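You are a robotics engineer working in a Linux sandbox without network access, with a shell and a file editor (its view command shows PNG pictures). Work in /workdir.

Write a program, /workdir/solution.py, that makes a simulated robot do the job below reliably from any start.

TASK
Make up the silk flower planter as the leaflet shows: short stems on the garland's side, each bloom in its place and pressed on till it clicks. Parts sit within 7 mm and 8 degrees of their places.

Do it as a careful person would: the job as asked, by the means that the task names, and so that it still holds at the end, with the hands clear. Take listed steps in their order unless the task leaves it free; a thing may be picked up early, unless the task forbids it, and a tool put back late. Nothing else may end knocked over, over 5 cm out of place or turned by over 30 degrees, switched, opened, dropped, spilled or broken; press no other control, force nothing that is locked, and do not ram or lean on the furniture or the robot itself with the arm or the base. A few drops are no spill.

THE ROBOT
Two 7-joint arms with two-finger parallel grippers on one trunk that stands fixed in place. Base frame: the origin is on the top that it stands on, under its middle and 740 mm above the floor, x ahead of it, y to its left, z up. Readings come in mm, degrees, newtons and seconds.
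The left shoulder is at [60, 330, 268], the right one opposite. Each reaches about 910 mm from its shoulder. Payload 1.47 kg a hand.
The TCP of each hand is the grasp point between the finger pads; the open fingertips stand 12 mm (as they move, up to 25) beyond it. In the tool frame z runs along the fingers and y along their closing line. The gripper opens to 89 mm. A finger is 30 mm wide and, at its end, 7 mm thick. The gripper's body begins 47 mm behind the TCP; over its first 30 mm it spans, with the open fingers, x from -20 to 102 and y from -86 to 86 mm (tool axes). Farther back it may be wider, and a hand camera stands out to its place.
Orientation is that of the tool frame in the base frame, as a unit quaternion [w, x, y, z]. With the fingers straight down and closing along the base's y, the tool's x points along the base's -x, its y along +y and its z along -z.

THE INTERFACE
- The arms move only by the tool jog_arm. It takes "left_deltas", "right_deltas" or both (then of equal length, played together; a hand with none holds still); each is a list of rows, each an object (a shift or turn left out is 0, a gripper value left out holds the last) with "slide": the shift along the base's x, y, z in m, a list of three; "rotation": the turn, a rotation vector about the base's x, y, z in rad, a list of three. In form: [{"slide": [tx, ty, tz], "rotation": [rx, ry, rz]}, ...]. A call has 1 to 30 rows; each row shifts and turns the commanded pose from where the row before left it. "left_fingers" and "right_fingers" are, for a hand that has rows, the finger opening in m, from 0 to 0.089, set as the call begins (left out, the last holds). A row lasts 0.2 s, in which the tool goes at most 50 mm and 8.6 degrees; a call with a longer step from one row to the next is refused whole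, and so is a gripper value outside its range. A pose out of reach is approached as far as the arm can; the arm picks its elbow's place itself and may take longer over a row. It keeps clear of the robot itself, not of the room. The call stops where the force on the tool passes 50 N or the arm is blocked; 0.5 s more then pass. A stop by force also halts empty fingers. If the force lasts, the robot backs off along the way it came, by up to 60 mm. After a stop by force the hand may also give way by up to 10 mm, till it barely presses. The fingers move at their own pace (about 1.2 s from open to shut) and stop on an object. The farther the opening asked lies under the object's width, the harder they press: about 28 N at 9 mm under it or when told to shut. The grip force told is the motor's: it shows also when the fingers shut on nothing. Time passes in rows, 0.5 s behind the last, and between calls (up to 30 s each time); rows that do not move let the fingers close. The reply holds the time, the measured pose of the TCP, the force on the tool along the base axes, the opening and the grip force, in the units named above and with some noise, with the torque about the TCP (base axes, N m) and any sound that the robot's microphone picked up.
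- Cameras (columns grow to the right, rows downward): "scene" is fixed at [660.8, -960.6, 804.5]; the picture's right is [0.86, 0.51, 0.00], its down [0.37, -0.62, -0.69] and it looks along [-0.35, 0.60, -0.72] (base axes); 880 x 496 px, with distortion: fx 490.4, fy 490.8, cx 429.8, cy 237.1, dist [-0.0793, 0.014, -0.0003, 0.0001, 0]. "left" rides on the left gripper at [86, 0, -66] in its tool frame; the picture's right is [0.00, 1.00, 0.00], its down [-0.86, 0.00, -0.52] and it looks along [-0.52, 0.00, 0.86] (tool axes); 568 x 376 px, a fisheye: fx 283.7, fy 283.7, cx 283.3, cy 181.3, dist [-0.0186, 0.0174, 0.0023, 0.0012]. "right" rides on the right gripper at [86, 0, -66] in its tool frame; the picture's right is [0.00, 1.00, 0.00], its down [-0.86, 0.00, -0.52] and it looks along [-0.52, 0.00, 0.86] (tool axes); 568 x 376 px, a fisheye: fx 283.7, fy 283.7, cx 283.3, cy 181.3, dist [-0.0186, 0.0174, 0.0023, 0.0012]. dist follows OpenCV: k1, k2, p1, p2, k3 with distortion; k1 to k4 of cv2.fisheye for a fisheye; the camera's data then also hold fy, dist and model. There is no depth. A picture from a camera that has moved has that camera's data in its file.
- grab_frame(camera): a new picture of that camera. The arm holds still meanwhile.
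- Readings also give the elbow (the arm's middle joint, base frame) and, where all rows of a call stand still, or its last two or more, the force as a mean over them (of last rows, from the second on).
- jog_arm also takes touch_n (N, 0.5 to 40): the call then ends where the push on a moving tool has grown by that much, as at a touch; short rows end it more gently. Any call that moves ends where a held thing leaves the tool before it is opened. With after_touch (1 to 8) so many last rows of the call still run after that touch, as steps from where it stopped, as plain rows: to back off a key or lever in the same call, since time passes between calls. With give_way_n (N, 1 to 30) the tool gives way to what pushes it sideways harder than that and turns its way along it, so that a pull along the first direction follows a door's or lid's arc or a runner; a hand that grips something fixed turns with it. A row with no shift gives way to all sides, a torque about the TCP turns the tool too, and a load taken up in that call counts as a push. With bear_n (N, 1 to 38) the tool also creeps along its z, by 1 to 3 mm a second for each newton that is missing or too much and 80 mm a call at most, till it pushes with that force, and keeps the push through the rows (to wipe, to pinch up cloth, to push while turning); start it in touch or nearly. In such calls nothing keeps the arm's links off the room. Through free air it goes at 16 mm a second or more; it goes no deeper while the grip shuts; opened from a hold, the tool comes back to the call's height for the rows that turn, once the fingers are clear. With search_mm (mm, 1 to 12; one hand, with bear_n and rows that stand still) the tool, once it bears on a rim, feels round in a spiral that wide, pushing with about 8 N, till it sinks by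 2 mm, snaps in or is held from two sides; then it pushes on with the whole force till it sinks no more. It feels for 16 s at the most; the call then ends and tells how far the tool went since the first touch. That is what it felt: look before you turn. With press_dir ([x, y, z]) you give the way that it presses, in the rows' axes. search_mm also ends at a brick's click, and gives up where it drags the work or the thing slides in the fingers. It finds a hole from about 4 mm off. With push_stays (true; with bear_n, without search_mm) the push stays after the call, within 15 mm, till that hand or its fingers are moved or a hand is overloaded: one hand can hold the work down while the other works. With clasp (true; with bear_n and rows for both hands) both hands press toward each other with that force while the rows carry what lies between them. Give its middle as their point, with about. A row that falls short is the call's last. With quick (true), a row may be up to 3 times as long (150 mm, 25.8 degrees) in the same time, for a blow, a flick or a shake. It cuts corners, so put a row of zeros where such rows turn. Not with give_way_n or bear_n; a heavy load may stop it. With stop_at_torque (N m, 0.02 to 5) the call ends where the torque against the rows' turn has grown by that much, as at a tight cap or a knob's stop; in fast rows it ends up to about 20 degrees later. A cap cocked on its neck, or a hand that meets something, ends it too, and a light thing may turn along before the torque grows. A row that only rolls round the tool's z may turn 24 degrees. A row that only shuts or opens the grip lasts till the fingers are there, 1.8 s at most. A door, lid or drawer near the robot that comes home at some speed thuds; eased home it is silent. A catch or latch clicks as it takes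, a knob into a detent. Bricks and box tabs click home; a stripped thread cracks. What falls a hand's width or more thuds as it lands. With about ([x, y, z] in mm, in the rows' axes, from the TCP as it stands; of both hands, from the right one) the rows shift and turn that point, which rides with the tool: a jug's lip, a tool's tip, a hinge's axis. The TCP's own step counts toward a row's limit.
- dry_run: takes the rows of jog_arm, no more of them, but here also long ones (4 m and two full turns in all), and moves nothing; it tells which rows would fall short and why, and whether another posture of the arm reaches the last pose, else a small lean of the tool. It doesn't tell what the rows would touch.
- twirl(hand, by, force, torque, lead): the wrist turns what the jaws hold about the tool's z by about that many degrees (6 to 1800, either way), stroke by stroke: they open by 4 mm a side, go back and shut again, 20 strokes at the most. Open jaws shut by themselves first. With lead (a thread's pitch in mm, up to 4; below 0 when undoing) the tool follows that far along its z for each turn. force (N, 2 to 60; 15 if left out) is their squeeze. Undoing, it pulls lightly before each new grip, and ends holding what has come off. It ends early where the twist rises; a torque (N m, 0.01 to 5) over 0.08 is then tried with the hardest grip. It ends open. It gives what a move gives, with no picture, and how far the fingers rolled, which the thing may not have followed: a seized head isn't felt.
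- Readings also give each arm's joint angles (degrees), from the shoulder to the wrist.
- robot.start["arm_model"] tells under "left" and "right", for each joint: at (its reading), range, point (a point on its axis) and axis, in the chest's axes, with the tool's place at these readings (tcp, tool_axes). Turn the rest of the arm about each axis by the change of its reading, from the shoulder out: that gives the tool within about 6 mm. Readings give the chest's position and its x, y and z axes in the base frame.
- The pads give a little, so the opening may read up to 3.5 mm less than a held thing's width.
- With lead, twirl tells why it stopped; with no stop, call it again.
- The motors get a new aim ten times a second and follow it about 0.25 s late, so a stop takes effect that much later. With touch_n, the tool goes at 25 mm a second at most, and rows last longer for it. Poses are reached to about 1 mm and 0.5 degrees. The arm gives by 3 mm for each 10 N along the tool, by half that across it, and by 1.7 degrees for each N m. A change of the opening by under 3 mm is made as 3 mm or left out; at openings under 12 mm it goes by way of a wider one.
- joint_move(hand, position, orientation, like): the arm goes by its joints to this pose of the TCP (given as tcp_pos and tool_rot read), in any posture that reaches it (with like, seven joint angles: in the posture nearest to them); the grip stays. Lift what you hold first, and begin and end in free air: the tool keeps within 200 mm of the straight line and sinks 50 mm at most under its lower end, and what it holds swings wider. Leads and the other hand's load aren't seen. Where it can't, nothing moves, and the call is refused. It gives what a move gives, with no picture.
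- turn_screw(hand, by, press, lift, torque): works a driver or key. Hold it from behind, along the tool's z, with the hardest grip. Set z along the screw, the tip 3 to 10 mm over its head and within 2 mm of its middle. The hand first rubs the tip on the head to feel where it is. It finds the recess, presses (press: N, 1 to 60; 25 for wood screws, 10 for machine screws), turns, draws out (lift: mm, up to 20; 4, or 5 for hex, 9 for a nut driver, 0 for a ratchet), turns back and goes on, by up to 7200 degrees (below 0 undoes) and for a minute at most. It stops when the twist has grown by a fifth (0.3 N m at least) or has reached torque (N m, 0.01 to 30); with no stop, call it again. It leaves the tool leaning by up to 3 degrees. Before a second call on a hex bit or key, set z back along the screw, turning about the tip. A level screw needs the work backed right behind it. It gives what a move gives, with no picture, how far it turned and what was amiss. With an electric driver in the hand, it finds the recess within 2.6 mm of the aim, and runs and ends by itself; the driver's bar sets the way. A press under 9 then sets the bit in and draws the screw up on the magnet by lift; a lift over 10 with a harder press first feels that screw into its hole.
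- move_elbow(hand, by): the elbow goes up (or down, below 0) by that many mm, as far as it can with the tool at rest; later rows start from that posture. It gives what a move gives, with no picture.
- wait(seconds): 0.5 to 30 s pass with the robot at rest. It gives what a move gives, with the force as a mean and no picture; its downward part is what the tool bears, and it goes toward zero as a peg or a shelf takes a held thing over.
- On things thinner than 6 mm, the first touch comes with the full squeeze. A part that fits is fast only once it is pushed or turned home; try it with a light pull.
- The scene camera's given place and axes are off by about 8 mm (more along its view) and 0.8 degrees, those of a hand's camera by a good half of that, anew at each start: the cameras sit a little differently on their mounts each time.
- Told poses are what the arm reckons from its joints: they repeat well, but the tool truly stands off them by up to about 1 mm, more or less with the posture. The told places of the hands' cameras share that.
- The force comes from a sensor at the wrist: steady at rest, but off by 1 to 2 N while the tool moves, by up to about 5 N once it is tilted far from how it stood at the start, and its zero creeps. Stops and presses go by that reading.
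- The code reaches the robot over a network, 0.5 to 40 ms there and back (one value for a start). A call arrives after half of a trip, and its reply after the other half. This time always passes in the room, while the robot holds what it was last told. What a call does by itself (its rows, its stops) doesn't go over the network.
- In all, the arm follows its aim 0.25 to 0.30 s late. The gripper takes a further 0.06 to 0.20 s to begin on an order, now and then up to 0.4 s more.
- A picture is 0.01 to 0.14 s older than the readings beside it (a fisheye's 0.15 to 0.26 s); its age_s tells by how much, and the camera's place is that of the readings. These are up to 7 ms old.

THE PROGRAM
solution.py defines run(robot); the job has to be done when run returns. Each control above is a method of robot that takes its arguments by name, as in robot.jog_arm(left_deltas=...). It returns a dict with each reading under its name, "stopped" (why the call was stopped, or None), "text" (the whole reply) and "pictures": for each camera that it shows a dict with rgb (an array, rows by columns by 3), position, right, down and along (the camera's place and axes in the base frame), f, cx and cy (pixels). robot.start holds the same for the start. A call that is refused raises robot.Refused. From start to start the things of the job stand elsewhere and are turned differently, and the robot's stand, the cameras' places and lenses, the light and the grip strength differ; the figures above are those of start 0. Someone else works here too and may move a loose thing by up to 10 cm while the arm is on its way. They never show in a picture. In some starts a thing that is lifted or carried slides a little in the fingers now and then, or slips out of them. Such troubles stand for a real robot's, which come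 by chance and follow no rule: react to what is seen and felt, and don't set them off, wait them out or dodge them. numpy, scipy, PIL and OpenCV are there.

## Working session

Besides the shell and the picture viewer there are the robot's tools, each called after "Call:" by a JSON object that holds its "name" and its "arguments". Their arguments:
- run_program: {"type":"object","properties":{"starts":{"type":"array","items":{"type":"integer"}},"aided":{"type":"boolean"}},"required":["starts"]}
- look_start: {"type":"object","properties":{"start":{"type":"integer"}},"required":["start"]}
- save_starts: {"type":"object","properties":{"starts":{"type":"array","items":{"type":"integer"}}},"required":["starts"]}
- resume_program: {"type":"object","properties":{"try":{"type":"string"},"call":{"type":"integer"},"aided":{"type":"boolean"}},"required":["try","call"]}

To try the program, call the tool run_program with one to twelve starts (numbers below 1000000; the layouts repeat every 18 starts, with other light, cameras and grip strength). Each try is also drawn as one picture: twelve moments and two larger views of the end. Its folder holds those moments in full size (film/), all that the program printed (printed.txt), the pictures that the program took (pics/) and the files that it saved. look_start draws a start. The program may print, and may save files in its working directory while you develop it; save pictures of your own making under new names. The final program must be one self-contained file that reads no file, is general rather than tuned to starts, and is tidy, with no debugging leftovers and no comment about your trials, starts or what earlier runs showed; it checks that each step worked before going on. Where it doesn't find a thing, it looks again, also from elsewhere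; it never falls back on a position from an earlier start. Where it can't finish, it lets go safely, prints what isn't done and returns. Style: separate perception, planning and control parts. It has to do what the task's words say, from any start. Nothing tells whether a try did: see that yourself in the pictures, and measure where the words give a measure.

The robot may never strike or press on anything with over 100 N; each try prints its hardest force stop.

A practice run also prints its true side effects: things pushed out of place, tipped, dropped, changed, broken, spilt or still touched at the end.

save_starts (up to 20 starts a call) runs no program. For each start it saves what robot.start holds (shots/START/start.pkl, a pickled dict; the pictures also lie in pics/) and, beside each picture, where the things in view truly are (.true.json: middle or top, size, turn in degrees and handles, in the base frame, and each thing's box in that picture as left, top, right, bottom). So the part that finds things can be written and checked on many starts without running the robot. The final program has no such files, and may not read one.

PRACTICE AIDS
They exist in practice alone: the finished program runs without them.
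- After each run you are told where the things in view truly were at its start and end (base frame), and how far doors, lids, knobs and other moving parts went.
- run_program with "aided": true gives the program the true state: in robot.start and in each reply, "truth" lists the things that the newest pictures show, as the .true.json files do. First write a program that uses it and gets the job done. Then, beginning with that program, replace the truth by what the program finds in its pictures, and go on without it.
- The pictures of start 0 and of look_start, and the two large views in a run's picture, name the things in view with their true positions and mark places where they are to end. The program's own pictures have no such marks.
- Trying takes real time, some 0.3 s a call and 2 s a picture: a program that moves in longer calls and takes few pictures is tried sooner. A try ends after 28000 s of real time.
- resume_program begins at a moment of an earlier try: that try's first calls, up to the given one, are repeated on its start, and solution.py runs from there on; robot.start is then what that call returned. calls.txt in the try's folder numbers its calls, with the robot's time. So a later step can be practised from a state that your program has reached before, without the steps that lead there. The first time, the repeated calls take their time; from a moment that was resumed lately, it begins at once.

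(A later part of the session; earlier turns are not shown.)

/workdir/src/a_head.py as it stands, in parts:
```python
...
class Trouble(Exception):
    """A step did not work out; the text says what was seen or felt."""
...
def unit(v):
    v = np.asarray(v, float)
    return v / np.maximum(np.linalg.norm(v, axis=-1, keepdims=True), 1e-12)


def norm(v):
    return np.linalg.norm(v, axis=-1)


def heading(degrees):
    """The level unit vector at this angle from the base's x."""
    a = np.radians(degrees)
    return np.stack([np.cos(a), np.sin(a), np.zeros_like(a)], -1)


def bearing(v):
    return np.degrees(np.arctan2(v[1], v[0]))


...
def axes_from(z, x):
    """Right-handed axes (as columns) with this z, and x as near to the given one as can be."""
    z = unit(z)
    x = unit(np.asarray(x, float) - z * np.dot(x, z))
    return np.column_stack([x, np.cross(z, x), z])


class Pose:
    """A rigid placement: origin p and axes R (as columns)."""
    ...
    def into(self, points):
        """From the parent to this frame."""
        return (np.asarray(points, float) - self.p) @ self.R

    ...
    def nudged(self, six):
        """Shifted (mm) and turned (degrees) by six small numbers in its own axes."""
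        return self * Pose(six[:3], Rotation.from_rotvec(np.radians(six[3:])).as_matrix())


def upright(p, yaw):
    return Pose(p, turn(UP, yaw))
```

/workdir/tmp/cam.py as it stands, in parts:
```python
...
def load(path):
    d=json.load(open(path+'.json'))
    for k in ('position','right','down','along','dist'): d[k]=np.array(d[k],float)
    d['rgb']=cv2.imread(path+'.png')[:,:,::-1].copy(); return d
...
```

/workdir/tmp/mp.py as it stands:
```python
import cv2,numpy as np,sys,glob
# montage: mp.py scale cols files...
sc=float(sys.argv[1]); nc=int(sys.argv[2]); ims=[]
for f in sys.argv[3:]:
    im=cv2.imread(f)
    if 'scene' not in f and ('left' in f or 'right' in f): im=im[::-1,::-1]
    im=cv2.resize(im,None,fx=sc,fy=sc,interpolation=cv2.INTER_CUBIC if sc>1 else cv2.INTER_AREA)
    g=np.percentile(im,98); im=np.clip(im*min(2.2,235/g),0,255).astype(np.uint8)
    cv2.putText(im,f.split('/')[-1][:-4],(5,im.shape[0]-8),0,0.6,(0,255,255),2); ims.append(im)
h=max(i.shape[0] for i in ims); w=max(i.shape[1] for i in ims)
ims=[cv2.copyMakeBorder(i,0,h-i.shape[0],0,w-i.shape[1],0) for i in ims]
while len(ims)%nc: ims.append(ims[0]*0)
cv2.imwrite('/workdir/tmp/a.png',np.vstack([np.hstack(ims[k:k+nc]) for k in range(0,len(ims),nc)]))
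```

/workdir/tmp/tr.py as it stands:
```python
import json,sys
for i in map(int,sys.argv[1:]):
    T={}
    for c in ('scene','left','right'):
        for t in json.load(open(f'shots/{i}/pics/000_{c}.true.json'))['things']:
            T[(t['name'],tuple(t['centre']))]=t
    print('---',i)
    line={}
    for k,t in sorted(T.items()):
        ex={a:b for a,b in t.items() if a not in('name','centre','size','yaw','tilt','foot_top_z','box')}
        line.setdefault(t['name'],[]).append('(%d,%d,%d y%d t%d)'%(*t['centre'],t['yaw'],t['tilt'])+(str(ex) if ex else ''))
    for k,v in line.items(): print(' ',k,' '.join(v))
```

View /workdir/start0/pics/000_scene.png

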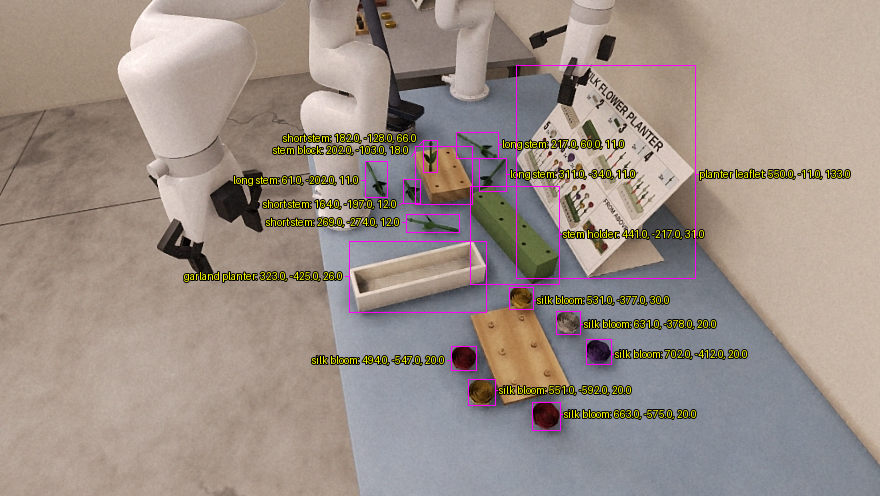

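```bash
cd /workdir; python tmp/tr.py $(seq 0 17); ls shots/0 shots/0/pics; cat shots/0/pics/000_left.json; cat shots/0/pics/000_scene.true.json | head -c 1500
```

```text
--- 0
  garland planter (323,-425,26 y-132 t0)
  long stem (61,-202,11 y-40 t83) (217,60,11 y-24 t83) (311,-34,11 y-87 t83)
  planter leaflet (550,-11,133 y-45 t0)
  short stem (164,-197,12 y-41 t78) (182,-128,66 y-45 t0) (269,-274,12 y-155 t78)
  silk bloom (494,-547,20 y102 t0) (531,-377,30 y-38 t0) (551,-592,20 y-121 t0) (631,-378,20 y-142 t0) (663,-575,20 y-35 t0) (702,-412,20 y-176 t0)
  stem block (202,-103,18 y-45 t0)
  stem holder (441,-217,31 y149 t0)
--- 1
  bloom board (545,-449,12 y-44 t0)
  garland planter (322,-246,26 y-46 t0)
  long stem (138,-214,11 y-75 t83) (296,173,14 y-173 t86) (311,-36,11 y70 t83)
  planter leaflet (549,12,133 y-47 t0)
  short stem (147,-93,66 y-45 t0) (231,16,12 y129 t78) (396,-51,12 y151 t78)
  silk bloom (290,-327,20 y-129 t0) (332,-389,20 y-20 t0) (441,-503,20 y-175 t0) (497,-399,30 y-70 t0) (621,-345,20 y-51 t0) (627,-542,20 y14 t0)
  stem holder (411,-211,31 y-45 t0)
--- 2
  garland planter (325,-326,26 y-128 t0)
  long stem (183,-39,94 y-45 t0) (199,-258,11 y44 t83) (287,-103,8 y-150 t86)
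  planter leaflet (612,-86,133 y-48 t0)
  short stem (105,-199,12 y105 t78) (119,38,12 y101 t78) (297,9,12 y7 t78)
  silk bloom (375,-433,20 y174 t0) (492,-349,20 y169 t0) (549,-590,20 y58 t0) (601,-470,30 y-27 t0) (631,-369,20 y58 t0) (757,-438,20 y102 t0)
  stem block (202,-103,18 y-45 t0)
  stem holder (426,-141,31 y141 t0)
--- 3
  garland planter (352,277,26 y-136 t0)
  long stem (259,384,11 y8 t83) (381,486,11 y-19 t83) (734,297,8 y-93 t86)
  planter leaflet (598,35,133 y-137 t0)
  short stem (447,540,12 y22 t78) (577,343,12 y-163 t78) (723,430,12 y-51 t78)
  silk bloom (42,109,20 y-81 t0) (169,182,20 y-69 t0) (183,-90,20 y159 t0) (272,-26,20 y175 t0) (301,65,20 y-59 t0) (462,115,20 y135 t0)
  stem block (534,435,18 y-135 t0)
  stem holder (417,191,31 y-135 t0)
--- 4
  garland planter (351,265,26 y-133 t0)
  long stem (339,489,11 y54 t83) (711,435,11 y-148 t83) (784,345,8 y50 t86)
  planter leaflet (543,13,133 y-134 t0)
  short stem (205,343,12 y63 t78) (487,526,12 y54 t78) (606,312,12 y-37 t78)
  silk bloom (90,-46,20 y-105 t0) (102,141,20 y69 t0) (169,12,30 y16 t0) (175,181,20 y167 t0) (238,-38,20 y-88 t0) (297,24,20 y6 t0)
  stem block (534,435,18 y-135 t0)
  stem holder (422,156,31 y32 t0)
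--- 5
  garland planter (339,269,26 y-135 t0)
  long stem (262,378,11 y-135 t83) (510,365,94 y-135 t0) (630,420,11 y49 t83)
  planter leaflet (638,58,133 y-125 t0)
  short stem (365,587,12 y-12 t78) (411,448,12 y-71 t78) (620,348,12 y14 t78)
  silk bloom (81,-43,20 y-62 t0) (82,137,17 y-149 t51) (183,359,20 y-97 t0) (194,-70,20 y178 t0) (242,68,20 y-71 t0) (378,104,20 y-48 t0)
  stem block (534,435,18 y-135 t0)
  stem holder (496,221,31 y-142 t0)
--- 6
  garland planter (380,-290,26 y-45 t0)
  long stem (334,68,11 y32 t83) (384,-37,11 y-50 t83) (570,-189,8 y82 t86)
  planter leaflet (666,-73,133 y-38 t0)
  short stem (92,-223,12 y-27 t78) (206,-352,12 y162 t78) (335,-422,12 y-121 t78)
  silk bloom (447,-512,20 y-30 t0) (499,-564,20 y171 t0) (561,-383,30 y163 t0) (567,-627,20 y-72 t0) (652,-577,20 y-100 t0) (724,-484,20 y125 t0)
  stem block (202,-103,18 y-45 t0)
  stem holder (445,-233,31 y-43 t0)
--- 7
  garland planter (339,269,26 y-135 t0)
  long stem (404,197,11 y51 t83) (466,232,11 y43 t83) (472,569,11 y59 t83)
  planter leaflet (634,45,133 y-141 t0)
  short stem (293,370,12 y-146 t78) (393,519,12 y-85 t78) (676,281,12 y-69 t78)
  silk bloom (45,86,20 y-74 t0) (80,158,20 y125 t0) (148,-79,20 y-141 t0) (164,223,20 y-49 t0) (211,128,30 y-156 t0) (247,287,20 y76 t0)
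  stem block (534,435,18 y-135 t0)
  stem holder (381,45,31 y-132 t0)
--- 8
  garland planter (368,-297,26 y-45 t0)
  long stem (195,83,11 y-1 t83) (248,-349,8 y-72 t86) (518,-173,11 y-23 t83)
  planter leaflet (573,0,133 y-46 t0)
  short stem (106,-223,12 y-63 t78) (289,4,12 y16 t78) (360,-75,12 y-45 t78)
  silk bloom (327,-402,17 y56 t51) (491,-437,30 y139 t0) (549,-602,20 y162 t0) (619,-288,20 y-30 t0) (623,-530,30 y-148 t0) (652,-392,20 y142 t0)
  stem block (202,-103,18 y-45 t0)
  stem holder (448,-250,31 y135 t0)
--- 9
  garland planter (278,-348,26 y68 t0)
  long stem (133,89,11 y4 t83) (298,39,8 y-117 t86) (342,20,11 y-144 t91)
  planter leaflet (622,-35,133 y-49 t0)
  short stem (115,-69,66 y-43 t0) (141,-208,12 y-65 t78) (205,-154,66 y-43 t0)
  silk bloom (393,-444,20 y-118 t0) (509,-594,20 y7 t0) (513,-463,30 y-88 t0) (636,-368,20 y147 t0) (670,-584,20 y-106 t0) (697,-493,20 y-160 t0)
  stem block (179,-86,18 y-43 t0)
  stem holder (475,-244,31 y-43 t0)
--- 10
  garland planter (339,269,26 y-135 t0)
  long stem (441,108,11 y19 t83) (539,329,8 y-84 t86) (597,453,94 y-135 t0)
  planter leaflet (643,68,133 y-134 t0)
  short stem (316,448,12 y91 t78) (481,593,12 y-94 t78) (705,389,9 y-16 t83)
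  silk bloom (88,163,20 y173 t0) (97,1,30 y150 t0) (184,59,30 y-7 t0) (239,-16,20 y128 t0) (262,334,20 y-32 t0) (330,35,20 y-175 t0)
  stem block (534,435,18 y-135 t0)
  stem holder (417,191,31 y-135 t0)
--- 11
  bloom board (569,-470,12 y-45 t0)
  garland planter (393,-293,26 y-46 t0)
  long stem (187,34,11 y-173 t83) (234,-313,11 y-28 t83) (253,-43,11 y126 t83)
  planter leaflet (605,-36,133 y-45 t0)
  short stem (91,-205,12 y-75 t78) (226,-172,66 y-45 t0) (384,-32,12 y54 t78)
  silk bloom (292,-403,20 y168 t0) (390,-465,20 y87 t0) (579,-624,20 y15 t0) (580,-380,20 y95 t0) (648,-544,20 y-123 t0) (677,-412,20 y81 t0)
  stem holder (451,-214,31 y-41 t0)
--- 12
  garland planter (343,252,26 y-138 t0)
  long stem (597,453,94 y-135 t0) (617,337,8 y-40 t86) (649,329,13 y50 t93)
  planter leaflet (673,108,133 y-146 t0)
  short stem (344,410,12 y-171 t78) (419,555,12 y134 t78) (681,527,12 y-15 t78)
  silk bloom (78,124,20 y-2 t0) (121,201,20 y90 t0) (209,245,20 y-130 t0) (249,-40,20 y56 t0) (292,61,20 y131 t0) (342,18,20 y142 t0)
  stem block (534,435,18 y-135 t0)
  stem holder (425,188,31 y-136 t0)
--- 13
  bloom board (569,-470,12 y-45 t0)
  garland planter (368,-297,26 y-45 t0)
  long stem (144,-135,39 y-135 t69) (159,-268,8 y-167 t86) (336,0,8 y56 t86)
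  planter leaflet (688,-118,133 y-37 t0)
  short stem (84,-201,12 y130 t78) (245,-299,12 y-28 t78) (255,36,9 y-36 t83)
  silk bloom (343,-416,20 y-40 t0) (496,-508,20 y4 t0) (501,-406,30 y135 t0) (558,-602,20 y152 t0) (581,-315,20 y36 t0) (670,-426,20 y147 t0)
  stem holder (434,-226,31 y-43 t0)
--- 14
  bloom board (569,-470,12 y-45 t0)
  garland planter (389,-307,26 y134 t0)
  long stem (18,-135,8 y1 t86) (204,36,11 y134 t83) (525,-227,11 y-167 t83)
  planter leaflet (544,36,133 y-45 t0)
  short stem (119,-159,9 y66 t83) (197,-390,9 y155 t83) (250,-441,9 y-131 t83)
  silk bloom (414,-465,20 y61 t0) (513,-468,30 y105 t0) (554,-313,20 y154 t0) (605,-636,20 y-89 t0) (677,-414,20 y78 t0) (696,-499,20 y-46 t0)
  stem holder (384,-104,31 y-60 t0)
--- 15
  garland planter (331,255,26 y-133 t0)
  long stem (305,464,11 y-165 t83) (601,279,11 y-147 t83) (646,372,8 y142 t86)
  planter leaflet (580,36,133 y-137 t0)
  short stem (472,556,12 y31 t78) (539,306,12 y80 t78) (678,452,9 y135 t83)
  silk bloom (33,88,20 y-61 t0) (100,-70,20 y-70 t0) (174,246,20 y-120 t0) (260,-24,20 y177 t0) (273,69,20 y-15 t0) (400,69,20 y68 t0)
  stem block (534,435,18 y-135 t0)
  stem holder (417,191,31 y-135 t0)
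--- 16
  garland planter (339,269,26 y-135 t0)
  long stem (438,553,14 y-122 t86) (553,409,94 y-135 t0) (635,329,11 y-170 t83)
  planter leaflet (618,27,133 y-140 t0)
  short stem (278,334,12 y59 t78) (373,547,9 y12 t83) (529,172,12 y60 t78)
  silk bloom (79,81,20 y-78 t15) (114,148,20 y129 t0) (167,226,20 y-55 t0) (187,-61,20 y58 t0) (216,126,30 y-132 t0) (297,38,20 y66 t0)
  stem block (534,435,18 y-135 t0)
  stem holder (397,185,31 y-134 t0)
--- 17
  garland planter (336,252,26 y-132 t0)
  long stem (411,575,11 y44 t83) (483,147,11 y-103 t83) (585,322,11 y174 t83)
  planter leaflet (572,36,133 y-135 t0)
  short stem (215,295,12 y27 t78) (335,515,12 y144 t78) (628,417,12 y58 t78)
  silk bloom (125,77,30 y-132 t0) (129,176,20 y-34 t0) (184,-65,20 y123 t0) (235,20,17 y10 t55) (311,1,20 y-72 t0) (385,52,20 y116 t0)
  stem block (534,435,18 y-135 t0)
  stem holder (417,191,31 y-135 t0)
shots/0:
pics
start.pkl

shots/0/pics:
000_left.json
000_left.png
000_left.true.json
000_right.json
000_right.png
000_right.true.json
000_scene.json
000_scene.png
000_scene.true.json
{"position": [375.2, -27.3, 369.6], "right": [0.0005, 1.0, 0.0001], "down": [0.8561, -0.0005, 0.5168], "along": [0.5168, -0.0002, -0.8561], "f": 283.7, "cx": 283.3, "cy": 181.3, "fy": 283.7, "dist": [-0.0186, 0.0174, 0.0023, 0.0012], "model": "fisheye", "age_s": 0.215}{"time_s": 0.0, "things": [{"name": "garland planter", "centre": [323.0, -425.0, 26.0], "size": [270.0, 76.0, 52.0], "yaw": -132.0, "tilt": 0, "foot_top_z": [0.0, 52.0], "box": [349, 241, 486, 312]}, {"name": "stem holder", "centre": [441.0, -217.0, 31.0], "size": [250.0, 56.0, 62.0], "yaw": 149.0, "tilt": 0, "foot_top_z": [0.0, 62.0], "box": [470, 186, 559, 284]}, {"name": "short stem", "centre": [164.0, -197.0, 12.0], "size": [34.0, 38.0, 124.0],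 "yaw": -41.0, "tilt": 78, "foot_top_z": [-18.0, 42.0], "box": [403, 179, 420, 203]}, {"name": "long stem", "centre": [217.0, 60.0, 11.0], "size": [34.0, 38.0, 179.0], "yaw": -24.0, "tilt": 83, "foot_top_z": [-18.0, 39.0], "box": [456, 132, 498, 158]}, {"name": "short stem", "centre": [182.0, -128.0, 66.0], "size": [34.0, 38.0, 124.0], "yaw": -45.0, "tilt": 0, "foot_top_z": [4.0, 128.0], "box": [423, 140, 437, 172]}, {"name": "long stem", "centre": [61.0, -202.0, 11.0], "size": [34.0, 38.0, 179.0], "yaw": -40.0, "tilt": 83, "foot_top_z": [-18.0, 39.0], "box": [365, 161, 387, 197]}, {"name": "short stem", "centre": [269.0, -274.0, 12.0], "size": [34.0, 38.0, 124.0], "yaw": -155.0, "tilt": 78, "foot_top_z": [-18.0, 42.0], "box": [406, 214, 459, 232]}, {"name": "long stem", "centre": [311.0, -34.0, 11.0], "size": [34.0, 38.0, 179.0], "yaw": -87.0, "tilt": 83, "foot_top_z": [-18.0, 39.0], "box": [479, 158, 506, 191]}, {"name": "silk bloom", "centre": [551.0, -592.0, 20.0], "size": [44.0, 44.0, 40.0], "yaw": -121.0, "tilt": 0, "foot_top_
```

```bash
cd /workdir; python tmp/mp.py 0.55 4 $(for i in $(seq 0 17); do echo shots/$i/pics/000_scene.png; done); cat tmp/room.py | head -40
```

```text
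import sys; sys.path.insert(0,'tmp')
from cam import *
from meas import grid
ims=[]
for i in (0,1,6,14,3,5,7,17,12):
    s=pickle.load(open(f'shots/{i}/start.pkl','rb')); c=s['pictures']['scene']
    sg=-1 if truth(i)[0]['centre'][1]<0 else 1
    f=hd(-45*sg); u=hd(-45*sg-90)
    im=warp(c,np.array([0,0,0])+f*100-u*sg*300,u,f,2200,1500,3.5)
    im=im[:,:,::-1].copy()
    for x in range(-1400,1500,200):
        X=int((x+sg*300+1100)/3.5); cv2.line(im,(X,0),(X,im.shape[0]),(0,0,255),1); cv2.putText(im,str(x),(X+2,12),0,0.35,(0,0,255),1)
    for y in range(-600,900,200):
        Y=int((750-(y-100))/3.5); cv2.line(im,(0,Y),(im.shape[1],Y),(0,0,255),1); cv2.putText(im,str(y),(2,Y-2),0,0.35,(0,0,255),1)
    cv2.putText(im,str(i),(30,50),0,1,(0,255,255),2)
    ims.append(im)
cv2.imwrite('tmp/a.png',np.vstack([np.hstack(ims[k:k+3]) for k in range(0,9,3)]))
```

View /workdir/tmp/a.png

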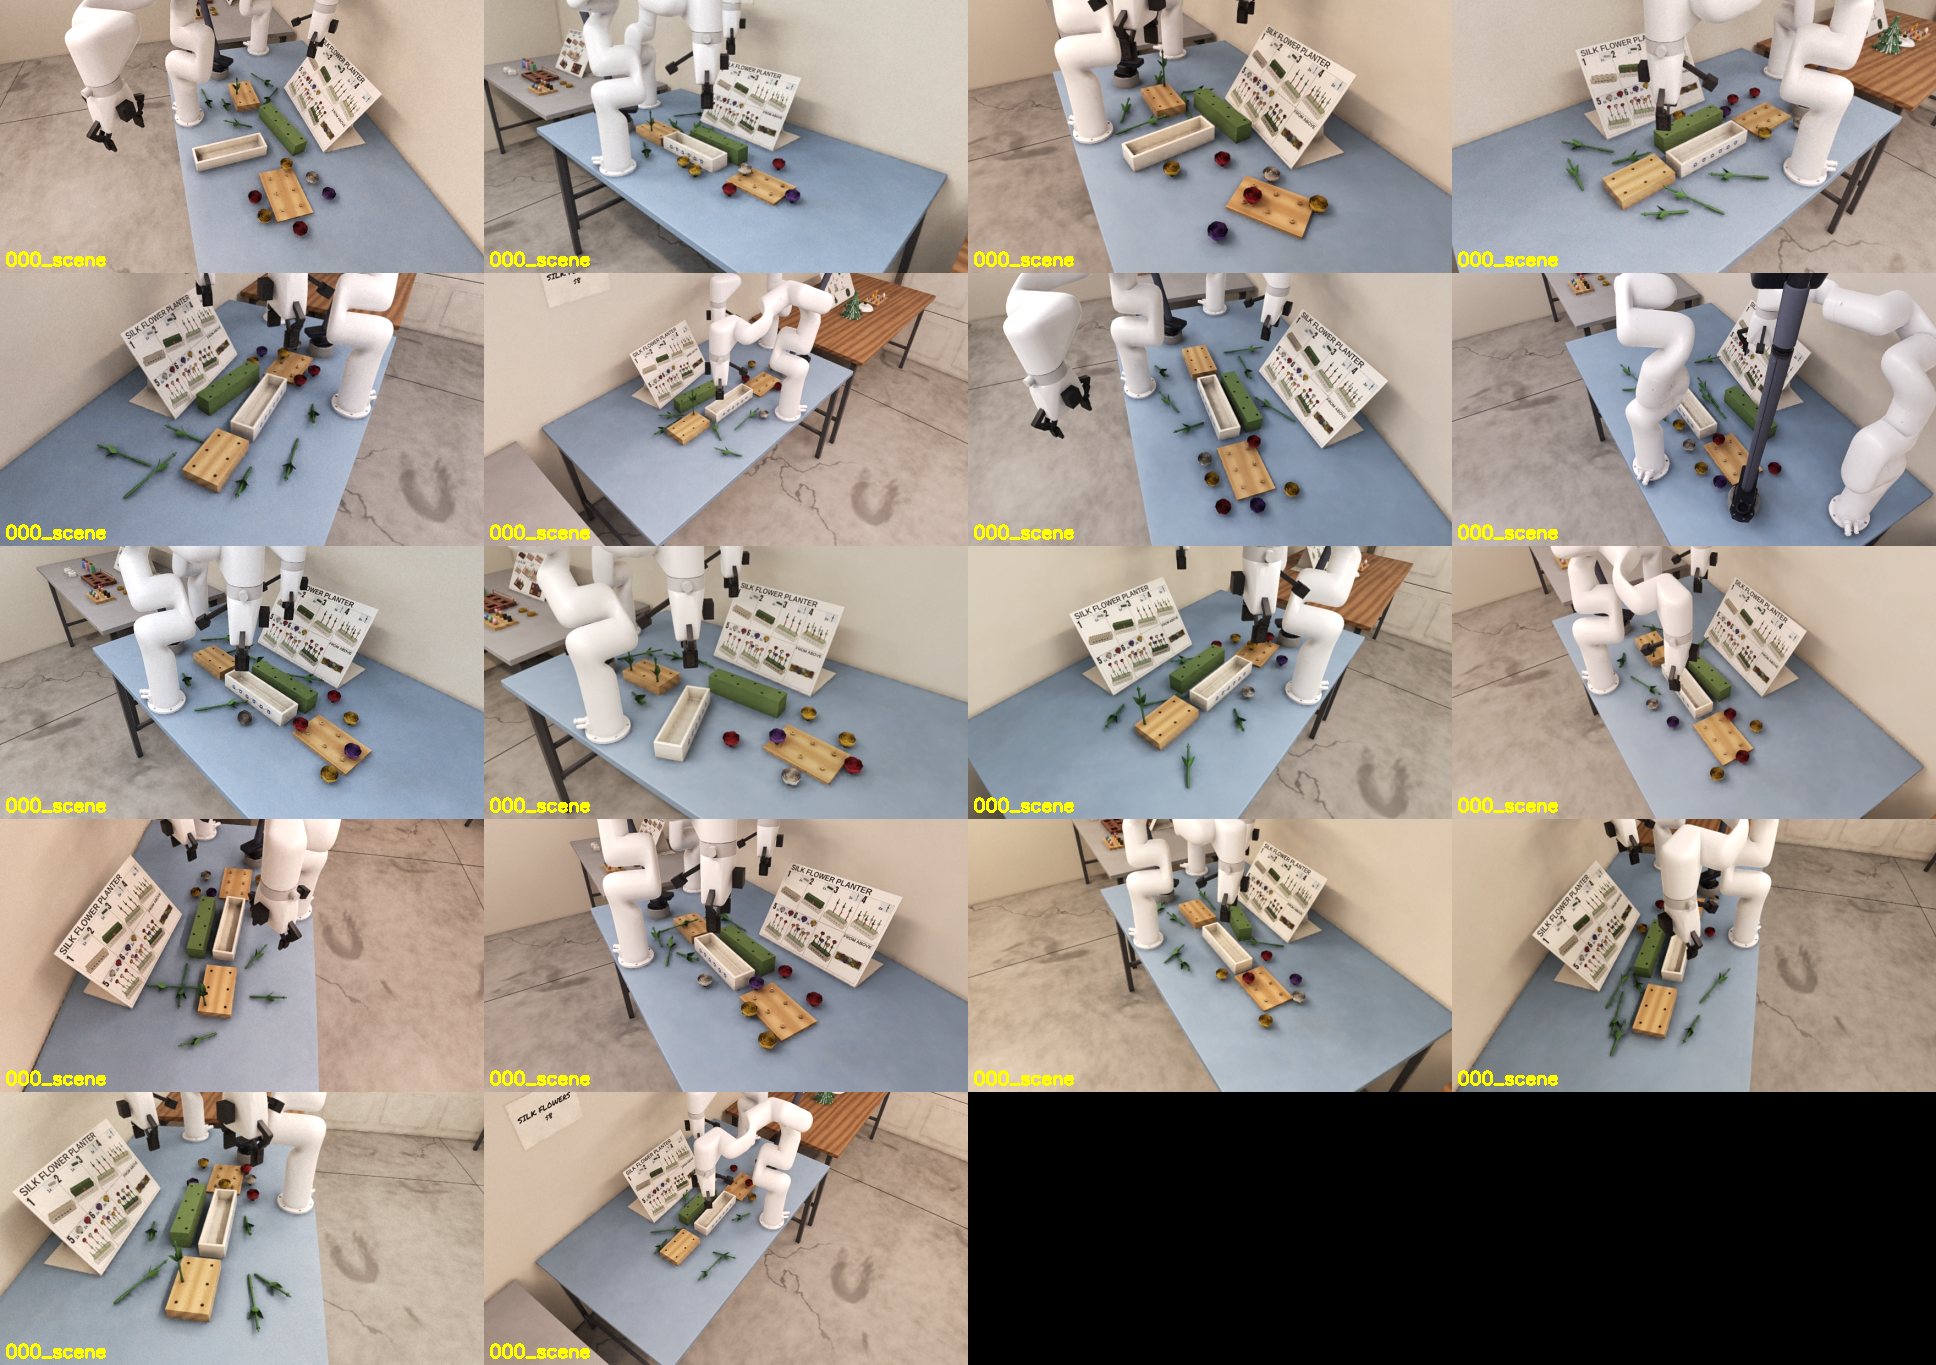

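Call:
{"name": "save_starts", "arguments": {"starts": [18,19,20,21,22,23,24,25,26,27,28,29,30,31,32,33,34,35]}}

```text
shots/18: start.pkl, pics/000_scene.true.json, pics/000_right.true.json, pics/000_left.true.json
shots/19: start.pkl, pics/000_scene.true.json, pics/000_right.true.json, pics/000_left.true.json
shots/20: start.pkl, pics/000_scene.true.json, pics/000_right.true.json, pics/000_left.true.json
shots/21: start.pkl, pics/000_scene.true.json, pics/000_right.true.json, pics/000_left.true.json
shots/22: start.pkl, pics/000_scene.true.json, pics/000_right.true.json, pics/000_left.true.json
shots/23: start.pkl, pics/000_scene.true.json, pics/000_right.true.json, pics/000_left.true.json
shots/24: start.pkl, pics/000_scene.true.json, pics/000_right.true.json, pics/000_left.true.json
shots/25: start.pkl, pics/000_scene.true.json, pics/000_right.true.json, pics/000_left.true.json
shots/26: start.pkl, pics/000_scene.true.json, pics/000_right.true.json, pics/000_left.true.json
shots/27: start.pkl, pics/000_scene.true.json, pics/000_right.true.json, pics/000_left.true.json
shots/28: start.pkl, pics/000_scene.true.json, pics/000_right.true.json, pics/000_left.true.json
shots/29: start.pkl, pics/000_scene.true.json, pics/000_right.true.json, pics/000_left.true.json
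shots/30: start.pkl, pics/000_scene.true.json, pics/000_right.true.json, pics/000_left.true.json
shots/31: start.pkl, pics/000_scene.true.json, pics/000_right.true.json, pics/000_left.true.json
shots/32: start.pkl, pics/000_scene.true.json, pics/000_right.true.json, pics/000_left.true.json
shots/33: start.pkl, pics/000_scene.true.json, pics/000_right.true.json, pics/000_left.true.json
shots/34: start.pkl, pics/000_scene.true.json, pics/000_right.true.json, pics/000_left.true.json
shots/35: start.pkl, pics/000_scene.true.json, pics/000_right.true.json, pics/000_left.true.json
```

```bash
cd /workdir; cat > src/c_view.py <<'EOF'
# ======================================================================================
# Perception
# ======================================================================================

class View:
    """One picture with its camera. The correction of the camera's told place is shared by all its pictures."""

    def __init__(self, picture, correction, robot_spheres):
        self.rgb = np.asarray(picture["rgb"], np.float32)
        self.size = np.array(self.rgb.shape[1::-1])
        self.focal = np.array([picture["f"], picture.get("fy", picture["f"])])
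        self.centre = np.array([picture["cx"], picture["cy"]])
        self.lens = np.array([*picture.get("dist", ()), 0, 0, 0, 0, 0], float)
        self.fisheye = picture.get("model") == "fisheye"
        axes = np.column_stack([picture["right"], picture["down"], picture["along"]])
        self.told = Pose(picture["position"], Rotation.from_matrix(axes).as_matrix())
        self.correction, self.robot_spheres = correction, robot_spheres

    @property
    def pose(self):
        return self.told.nudged(self.correction)

    def _bent(self, angle):
        """The distance from the picture's middle, in focal lengths, of rays at this angle to the camera's axis."""
        k = self.lens
        if self.fisheye:
            return angle * np.polyval([k[3], k[2], k[1], k[0], 1], np.minimum(angle, 1.4) ** 2)
        slope = np.tan(np.minimum(angle, 1.3))
        return slope * np.polyval([k[4], k[1], k[0], 1], np.minimum(slope, 1.5) ** 2)

    def pixels(self, points, pose=None):
        local = (pose or self.pose).into(points)
        aside = np.maximum(np.hypot(local[..., 0], local[..., 1]), 1e-9)
        scale = self._bent(np.arctan2(aside, local[..., 2])) / aside
        return local[..., :2] * scale[..., None] * self.focal + self.centre

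    def rays(self, pixels):
        flat = (np.asarray(pixels, float) - self.centre) / self.focal
        angles = np.linspace(0, 1.3, 400)
        angle = np.interp(norm(flat), self._bent(angles), angles)[..., None]
        return np.concatenate([unit(flat) * np.sin(angle), np.cos(angle)], -1) @ self.pose.R.T

    def all_rays(self):
        return self.rays(np.stack(np.meshgrid(*map(np.arange, self.size)), -1))

    def on_level(self, pixels, height):
        """Where the rays of these pixels meet a level plane."""
        rays, origin = self.rays(pixels), self.pose.p
        return origin + rays * ((height - origin[2]) / np.minimum(rays[..., 2], -1e-3))[..., None]

    def read(self, image, pixels, outside=0):
        """The nearest values of an image as large as the picture."""
        x, y = np.rint(pixels[..., 0]).astype(int), np.rint(pixels[..., 1]).astype(int)
        inside = (x >= 0) & (y >= 0) & (x < self.size[0]) & (y < self.size[1])
        return np.where(inside, image[y * inside, x * inside], outside)

    def covered(self, spheres, grow=0.0):
        """The pixels that these spheres hide."""
        mask = np.zeros(self.rgb.shape[:2], np.uint8)
        offsets = spheres[:, :3] - self.pose.p
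        ring = heading(np.arange(0, 360, 30.0))
        for offset, radius in zip(offsets, spheres[:, 3] + grow):
            distance = norm(offset)
            if distance > radius + 12 and offset @ self.pose.R[:, 2] > 0.1 * distance:
                rim = ring @ axes_from(offset, self.pose.R[:, 0] + 0.01).T * radius / np.sqrt(1 - (radius / distance) ** 2)
                corners = np.clip(self.pixels(self.pose.p + offset + rim), -3000, 3000)
                cv2.fillConvexPoly(mask, np.rint(corners).astype(np.int32), 1)
        return mask > 0


def tints(rgb):
    """Lightness, blueness and greenness on a logarithmic scale."""
    r, g, b = np.moveaxis(np.log(np.asarray(rgb, np.float32) + 6), -1, 0)
    return np.stack([g, b - r, g - (r + b) / 2], -1)


def table_tint(tint):
    """The tint of the table: the commonest one among the bluest pixels."""
    lit = tint[tint[..., 0] > np.percentile(tint[..., 0], 90) - 1.0]
    usual = np.median(lit[lit[:, 1] > np.percentile(lit[:, 1], 92) - 0.1], 0)
    for _ in range(3):
        usual = np.median(lit[np.abs(lit[:, 1] - usual[1]) < 0.09], 0)
    return usual


@dataclass
class Table:
    """The frame has its x along the wall and its y toward it. The top spans low to high, and the wall is at high y."""
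    frame: Pose
    low: np.ndarray
    high: np.ndarray

    def holds(self, points, margin=0.0):
        local = self.frame.into(points)[..., :2]
        return np.all((local > self.low + margin) & (local < self.high - margin), -1)


def find_table(view):
    """The table's top, from the straight edges of its colour. The wall stands at the nearer edge ahead."""
    tint = tints(cv2.GaussianBlur(view.rgb, (0, 0), 1.5))
    tint -= table_tint(tint)
    blue = (tint[..., 1] > -0.16) & (np.abs(tint[..., 2]) < 0.1) & (tint[..., 0] > -0.9)
    blue = cv2.morphologyEx(blue.astype(np.uint8), cv2.MORPH_OPEN, np.ones((7, 7)))
    patches = [c[:, 0] for c in cv2.findContours(blue, cv2.RETR_EXTERNAL, cv2.CHAIN_APPROX_NONE)[0]
               if cv2.contourArea(c) > 1500]
    if not patches:
        raise Trouble("the table is not in the picture")
    pixels = np.vstack(patches)
    points = view.on_level(pixels, 0.0)
    true_edge = np.all((pixels > 3) & (pixels < view.size - 4), 1)
    yaws = np.arange(0, 360, 0.5)
    reach = points @ heading(yaws).T
    extent = np.percentile(reach, 98, axis=0)
    support = (np.abs(reach[true_edge] - extent) < 10).sum(0)
    first = np.argmax(support.reshape(4, -1).sum(0))
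    sides = first + np.arange(4) * len(yaws) // 4
    wall = min((k for k in sides if heading(yaws[k])[0] > 0.3), key=lambda k: extent[k])
    frame = upright((0, 0, 0), yaws[wall] - 90)
    low, high = np.percentile(frame.into(points)[:, :2], [1, 99], axis=0)
    return Table(frame, low, np.array([high[0], extent[wall]]))


EOF
cat > tmp/t1.py <<'EOF'
import sys,pickle,glob
for f in ('a_head','b_kit','c_view'): exec(open(f'/workdir/src/{f}.py').read())
for i in range(36):
    s=pickle.load(open(f'/workdir/shots/{i}/start.pkl','rb'))
    v=View(s['pictures']['scene'],np.zeros(6),None)
    T=find_table(v); print(i,round(bearing(T.frame.R[:,1]),1),T.low.round(),T.high.round(), table_tint(tints(v.rgb)).round(2), s['left_tcp_pos'],s['right_tcp_pos'])
EOF
sleep 5; python tmp/t1.py
```

```text
0 45.0 [-270. -264.] [1121.  572.] [ 4.98  0.1  -0.02] [461.6, -27.6, 302.9] [186.1, -710.2, 312.2]
1 44.5 [-339. -279.] [1132.  576.] [ 5.02  0.21 -0.  ] [463.1, -5.2, 353.0] [375.5, -511.9, 317.2]
2 46.0 [-240. -290.] [1108.  552.] [ 4.73  0.11 -0.01] [461.9, -26.7, 328.3] [326.6, -444.8, 366.3]
3 -45.5 [-1159.  -261.] [309. 629.] [ 5.07  0.11 -0.01] [446.5, 459.7, 263.2] [462.4, 14.8, 356.9]
4 -45.0 [-1111.  -255.] [298. 584.] [ 4.8   0.2  -0.02] [366.1, 410.7, 359.3] [462.4, 23.4, 299.7]
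5 -45.0 [-1154.  -260.] [306. 619.] [ 5.06  0.12 -0.02] [399.3, 492.3, 277.0] [390.5, 33.8, 274.9]
6 45.5 [-207. -279.] [1142.  550.] [ 4.76  0.23 -0.01] [461.5, -42.0, 229.5] [185.5, -710.7, 293.8]
7 -45.5 [-1147.  -274.] [ 280. 1021.] [ 4.74  0.25 -0.02] [423.8, 480.7, 257.0] [388.5, 44.8, 305.2]
8 45.0 [-252. -275.] [1121.  564.] [ 4.89  0.23 -0.01] [456.6, -75.4, 229.6] [318.0, -467.8, 287.6]
9 44.0 [-207. -266.] [1157.  559.] [4.88 0.13 0.  ] [462.6, -10.8, 288.0] [294.0, -430.0, 281.5]
10 -46.0 [-1164.  -289.] [239. 565.] [4.89 0.18 0.01] [322.2, 490.3, 366.0] [462.5, 2.4, 362.1]
11 44.5 [-247. -251.] [1195.  608.] [ 5.02  0.09 -0.01] [388.9, -45.0, 336.5] [424.2, -479.9, 290.2]
12 -45.5 [-1071.  -261.] [261. 582.] [ 4.84  0.06 -0.03] [408.3, 507.3, 315.0] [386.1, 64.4, 287.5]
13 46.5 [-284. -285.] [1136.  587.] [ 4.9   0.13 -0.02] [461.8, -22.7, 258.5] [410.5, -492.2, 287.0]
14 45.0 [-232. -266.] [1193.  575.] [4.84 0.1  0.01] [386.9, -61.6, 301.7] [426.9, -460.7, 301.9]
15 -45.5 [-1059.  -276.] [264. 563.] [4.48 0.09 0.  ] [423.1, 438.7, 292.7] [389.0, 45.5, 357.2]
16 -44.5 [-948. -260.] [322. 603.] [5.   0.09 0.  ] [355.2, 398.5, 331.6] [455.3, 84.6, 268.0]
17 -45.5 [-1137.  -280.] [295. 564.] [ 4.88  0.08 -0.01] [397.7, 442.5, 338.0] [388.2, 52.9, 324.4]
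18 44.5 [-337. -262.] [1109.  600.] [4.87 0.31 0.02] [389.4, -41.8, 336.4] [357.5, -531.8, 326.9]
19 45.0 [-284. -267.] [1064.  566.] [ 4.74  0.16 -0.01] [458.5, -61.4, 229.6] [422.9, -481.1, 259.2]
20 45.0 [-287. -290.] [1180.  560.] [ 4.85  0.22 -0.02] [385.6, -68.3, 319.3] [371.1, -522.4, 332.6]
21 -46.0 [-1054.  -287.] [245. 535.] [4.96 0.23 0.01] [378.4, 517.4, 348.1] [389.9, 37.8, 289.9]
22 -44.5 [-1151.  -250.] [308. 607.] [ 4.78  0.04 -0.01] [445.8, 477.8, 260.2] [461.9, 29.8, 261.5]
23 -45.5 [-1156.  -274.] [270. 571.] [ 4.79  0.13 -0.  ] [334.9, 415.8, 347.8] [388.1, 52.0, 288.0]
24 44.5 [-247. -268.] [1182.  573.] [ 4.91  0.1  -0.02] [459.6, -55.5, 229.7] [352.5, -450.1, 265.7]
25 -44.0 [-963. -262.] [301. 579.] [ 4.95  0.18 -0.  ] [384.6, 544.9, 344.4] [462.7, 6.2, 322.7]
26 44.5 [-223. -272.] [1171.  580.] [4.86 0.2  0.01] [390.2, -33.1, 321.1] [444.2, -461.8, 291.9]
27 46.0 [-258. -254.] [1189.  600.] [ 4.89  0.25 -0.02] [387.6, -54.2, 309.6] [185.9, -710.9, 304.3]
28 -45.0 [-1173.  -259.] [276. 596.] [ 4.94  0.11 -0.  ] [401.8, 458.5, 349.8] [386.6, 62.5, 301.3]
29 44.0 [-253. -241.] [1201.  614.] [ 5.06  0.27 -0.01] [390.3, -35.9, 296.9] [382.9, -472.6, 295.2]
30 -44.5 [-1133.  -258.] [333. 591.] [4.93 0.19 0.  ] [415.2, 467.4, 301.0] [389.2, 44.5, 281.3]
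31 44.5 [-269. -226.] [1181.  635.] [ 4.77  0.13 -0.  ] [388.4, -49.6, 303.8] [338.1, -507.2, 354.3]
32 44.5 [-284. -267.] [1188.  588.] [ 4.88  0.17 -0.01] [462.5, -7.6, 274.9] [186.1, -710.1, 324.7]
33 -44.5 [-1158.  -278.] [319. 584.] [5.02 0.09 0.  ] [324.2, 406.5, 359.2] [462.5, 29.1, 353.1]
34 -45.0 [-1073.  -261.] [213. 576.] [4.88 0.09 0.  ] [341.4, 514.4, 367.0] [461.6, 29.8, 316.2]
35 -44.5 [-1098.  -249.] [301. 600.] [ 4.78  0.17 -0.  ] [431.0, 465.1, 357.7] [460.3, 43.6, 343.1]
```

```bash
cd /workdir; sed -n 1,60p runs/012_start0/printed.txt | cut -c1-260; head -30 runs/012_start0/calls.txt | cut -c1-200; python - <<'EOF'
import pickle
s=pickle.load(open('/workdir/shots/0/start.pkl','rb'))
print(s.keys()); print(s['pictures']['left'].keys()); print(s['text'][:1500])
EOF
```

```text
at [185.5, -130.5, 122.7] F [-1.5, 2.0, 1.4] w 26.5 0.0 []
grip [185.6, -130.5, 122.7] F [-1.5, 2.1, 1.5] w 9.5 27.2 []
[('short stem', [164.0, -197.0, 12.0], -41.0, 78), ('short stem', [182.0, -128.0, 66.0], -45.0, 0), ('short stem', [269.0, -274.0, 12.0], -155.0, 78)]
lift [185.1, -130.9, 212.4] F [-1.4, 2.1, 0.5] w 9.5 27.7 []
[('short stem', [164.0, -197.0, 12.0], -41.0, 78), ('short stem', [182.0, -129.0, 156.0], -45.0, 1), ('short stem', [269.0, -274.0, 12.0], -155.0, 78)]
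hover f2 [463.5, -217.8, 184.2] F [-1.1, 3.2, -0.4] w 9.5 27.8 []
 s [464.1, -217.1, 178.9] F [-1.0, 2.1, 3.3] w 9.5 28.1 ['the right tool went since the first touch: [0.1, 0.7, -1.4]']
17.599999999999998
[([441.0, -217.0, 31.0], 149.0, 0), ([466.0, -214.0, 124.0], -141.0, 1)]
hover y2 [461.7, -218.7, 184.7] F [-0.6, 2.9, -0.3] w 9.5 28.2 []
 s [461.9, -218.2, 177.5] F [-0.2, 2.7, 2.7] w 9.5 27.9 ['the right tool went since the first touch: [-0.6, 0.5, -1.5]']
17.799999999999997
[([441.0, -217.0, 31.0], 149.0, 0), ([463.0, -214.0, 124.0], -142.0, 1)]
hover f-2 [461.8, -221.5, 184.3] F [-0.3, 3.1, -0.8] w 9.5 28.5 []
 s [461.8, -220.5, 131.4] F [-0.1, 1.7, 3.2] w 9.2 27.7 ['the right tool went since the first touch: [-0.9, 0.6, -1.0]']
23.300000000000004
[([441.0, -218.0, 31.0], 149.0, 0), ([464.0, -217.0, 79.0], -142.0, 1)]
1 1.5 s joint_move
2 3.0 s joint_move
3 4.8 s jog_arm
4 6.8 s joint_move
5 8.6 s joint_move
6 8.6 s grab_frame
7 9.6 s jog_arm
8 10.3 s jog_arm
9 10.3 s grab_frame
10 11.7 s jog_arm
11 11.7 s grab_frame
12 12.9 s jog_arm
13 12.9 s grab_frame
14 14.7 s joint_move
15 15.7 s jog_arm
16 33.3 s jog_arm
17 33.3 s grab_frame
18 34.3 s jog_arm
19 35.0 s jog_arm
20 52.8 s jog_arm
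21 52.8 s grab_frame
22 53.8 s jog_arm
23 54.6 s jog_arm
24 77.9 s jog_arm
25 78.0 s grab_frame
26 79.7 s jog_arm
dict_keys(['stopped', 'text', 'time_s', 'left_tcp_pos', 'left_tool_rot', 'left_force', 'left_torque', 'left_grip_width', 'left_grip_force', 'left_joint angles', 'left_elbow', 'right_tcp_pos', 'right_tool_rot', 'right_force', 'right_torque', 'right_grip_width', 'right_grip_force', 'right_joint angles', 'right_elbow', 'chest position', 'chest axes', 'pictures', 'arm_model'])
dict_keys(['position', 'right', 'down', 'along', 'f', 'cx', 'cy', 'fy', 'dist', 'model', 'age_s', 'rgb'])
time_s: 0.0
left_tcp_pos: [461.6, -27.6, 302.9]
left_tool_rot: [0.0, 0.001, 1.0, 0.0]
left_force: [0.0, 0.0, 0.0]
left_torque: [0.0, 0.0, 0.0]
left_grip_width: 88.7
left_grip_force: 0.1
left_joint angles: [33.9, 11.8, 8.8, 90.2, -1.8, 78.2, -137.1]
left_elbow: [147.1, 262.0, 544.0]
right_tcp_pos: [186.1, -710.2, 312.2]
right_tool_rot: [0.0, 0.0, 1.0, 0.0]
right_force: [0.0, 0.0, 0.0]
right_torque: [0.0, 0.0, 0.0]
right_grip_width: 88.7
right_grip_force: 0.0
right_joint angles: [-86.4, -15.7, 12.8, 118.9, 3.6, 76.5, 105.2]
right_elbow: [70.1, -299.0, 564.1]
chest position: [-0.2, 0.0, 268.0]
chest axes: [[1.0, 0.0, 0.0], [0.0, 1.0, 0.0], [0.0, 0.0, 1.0]]
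```

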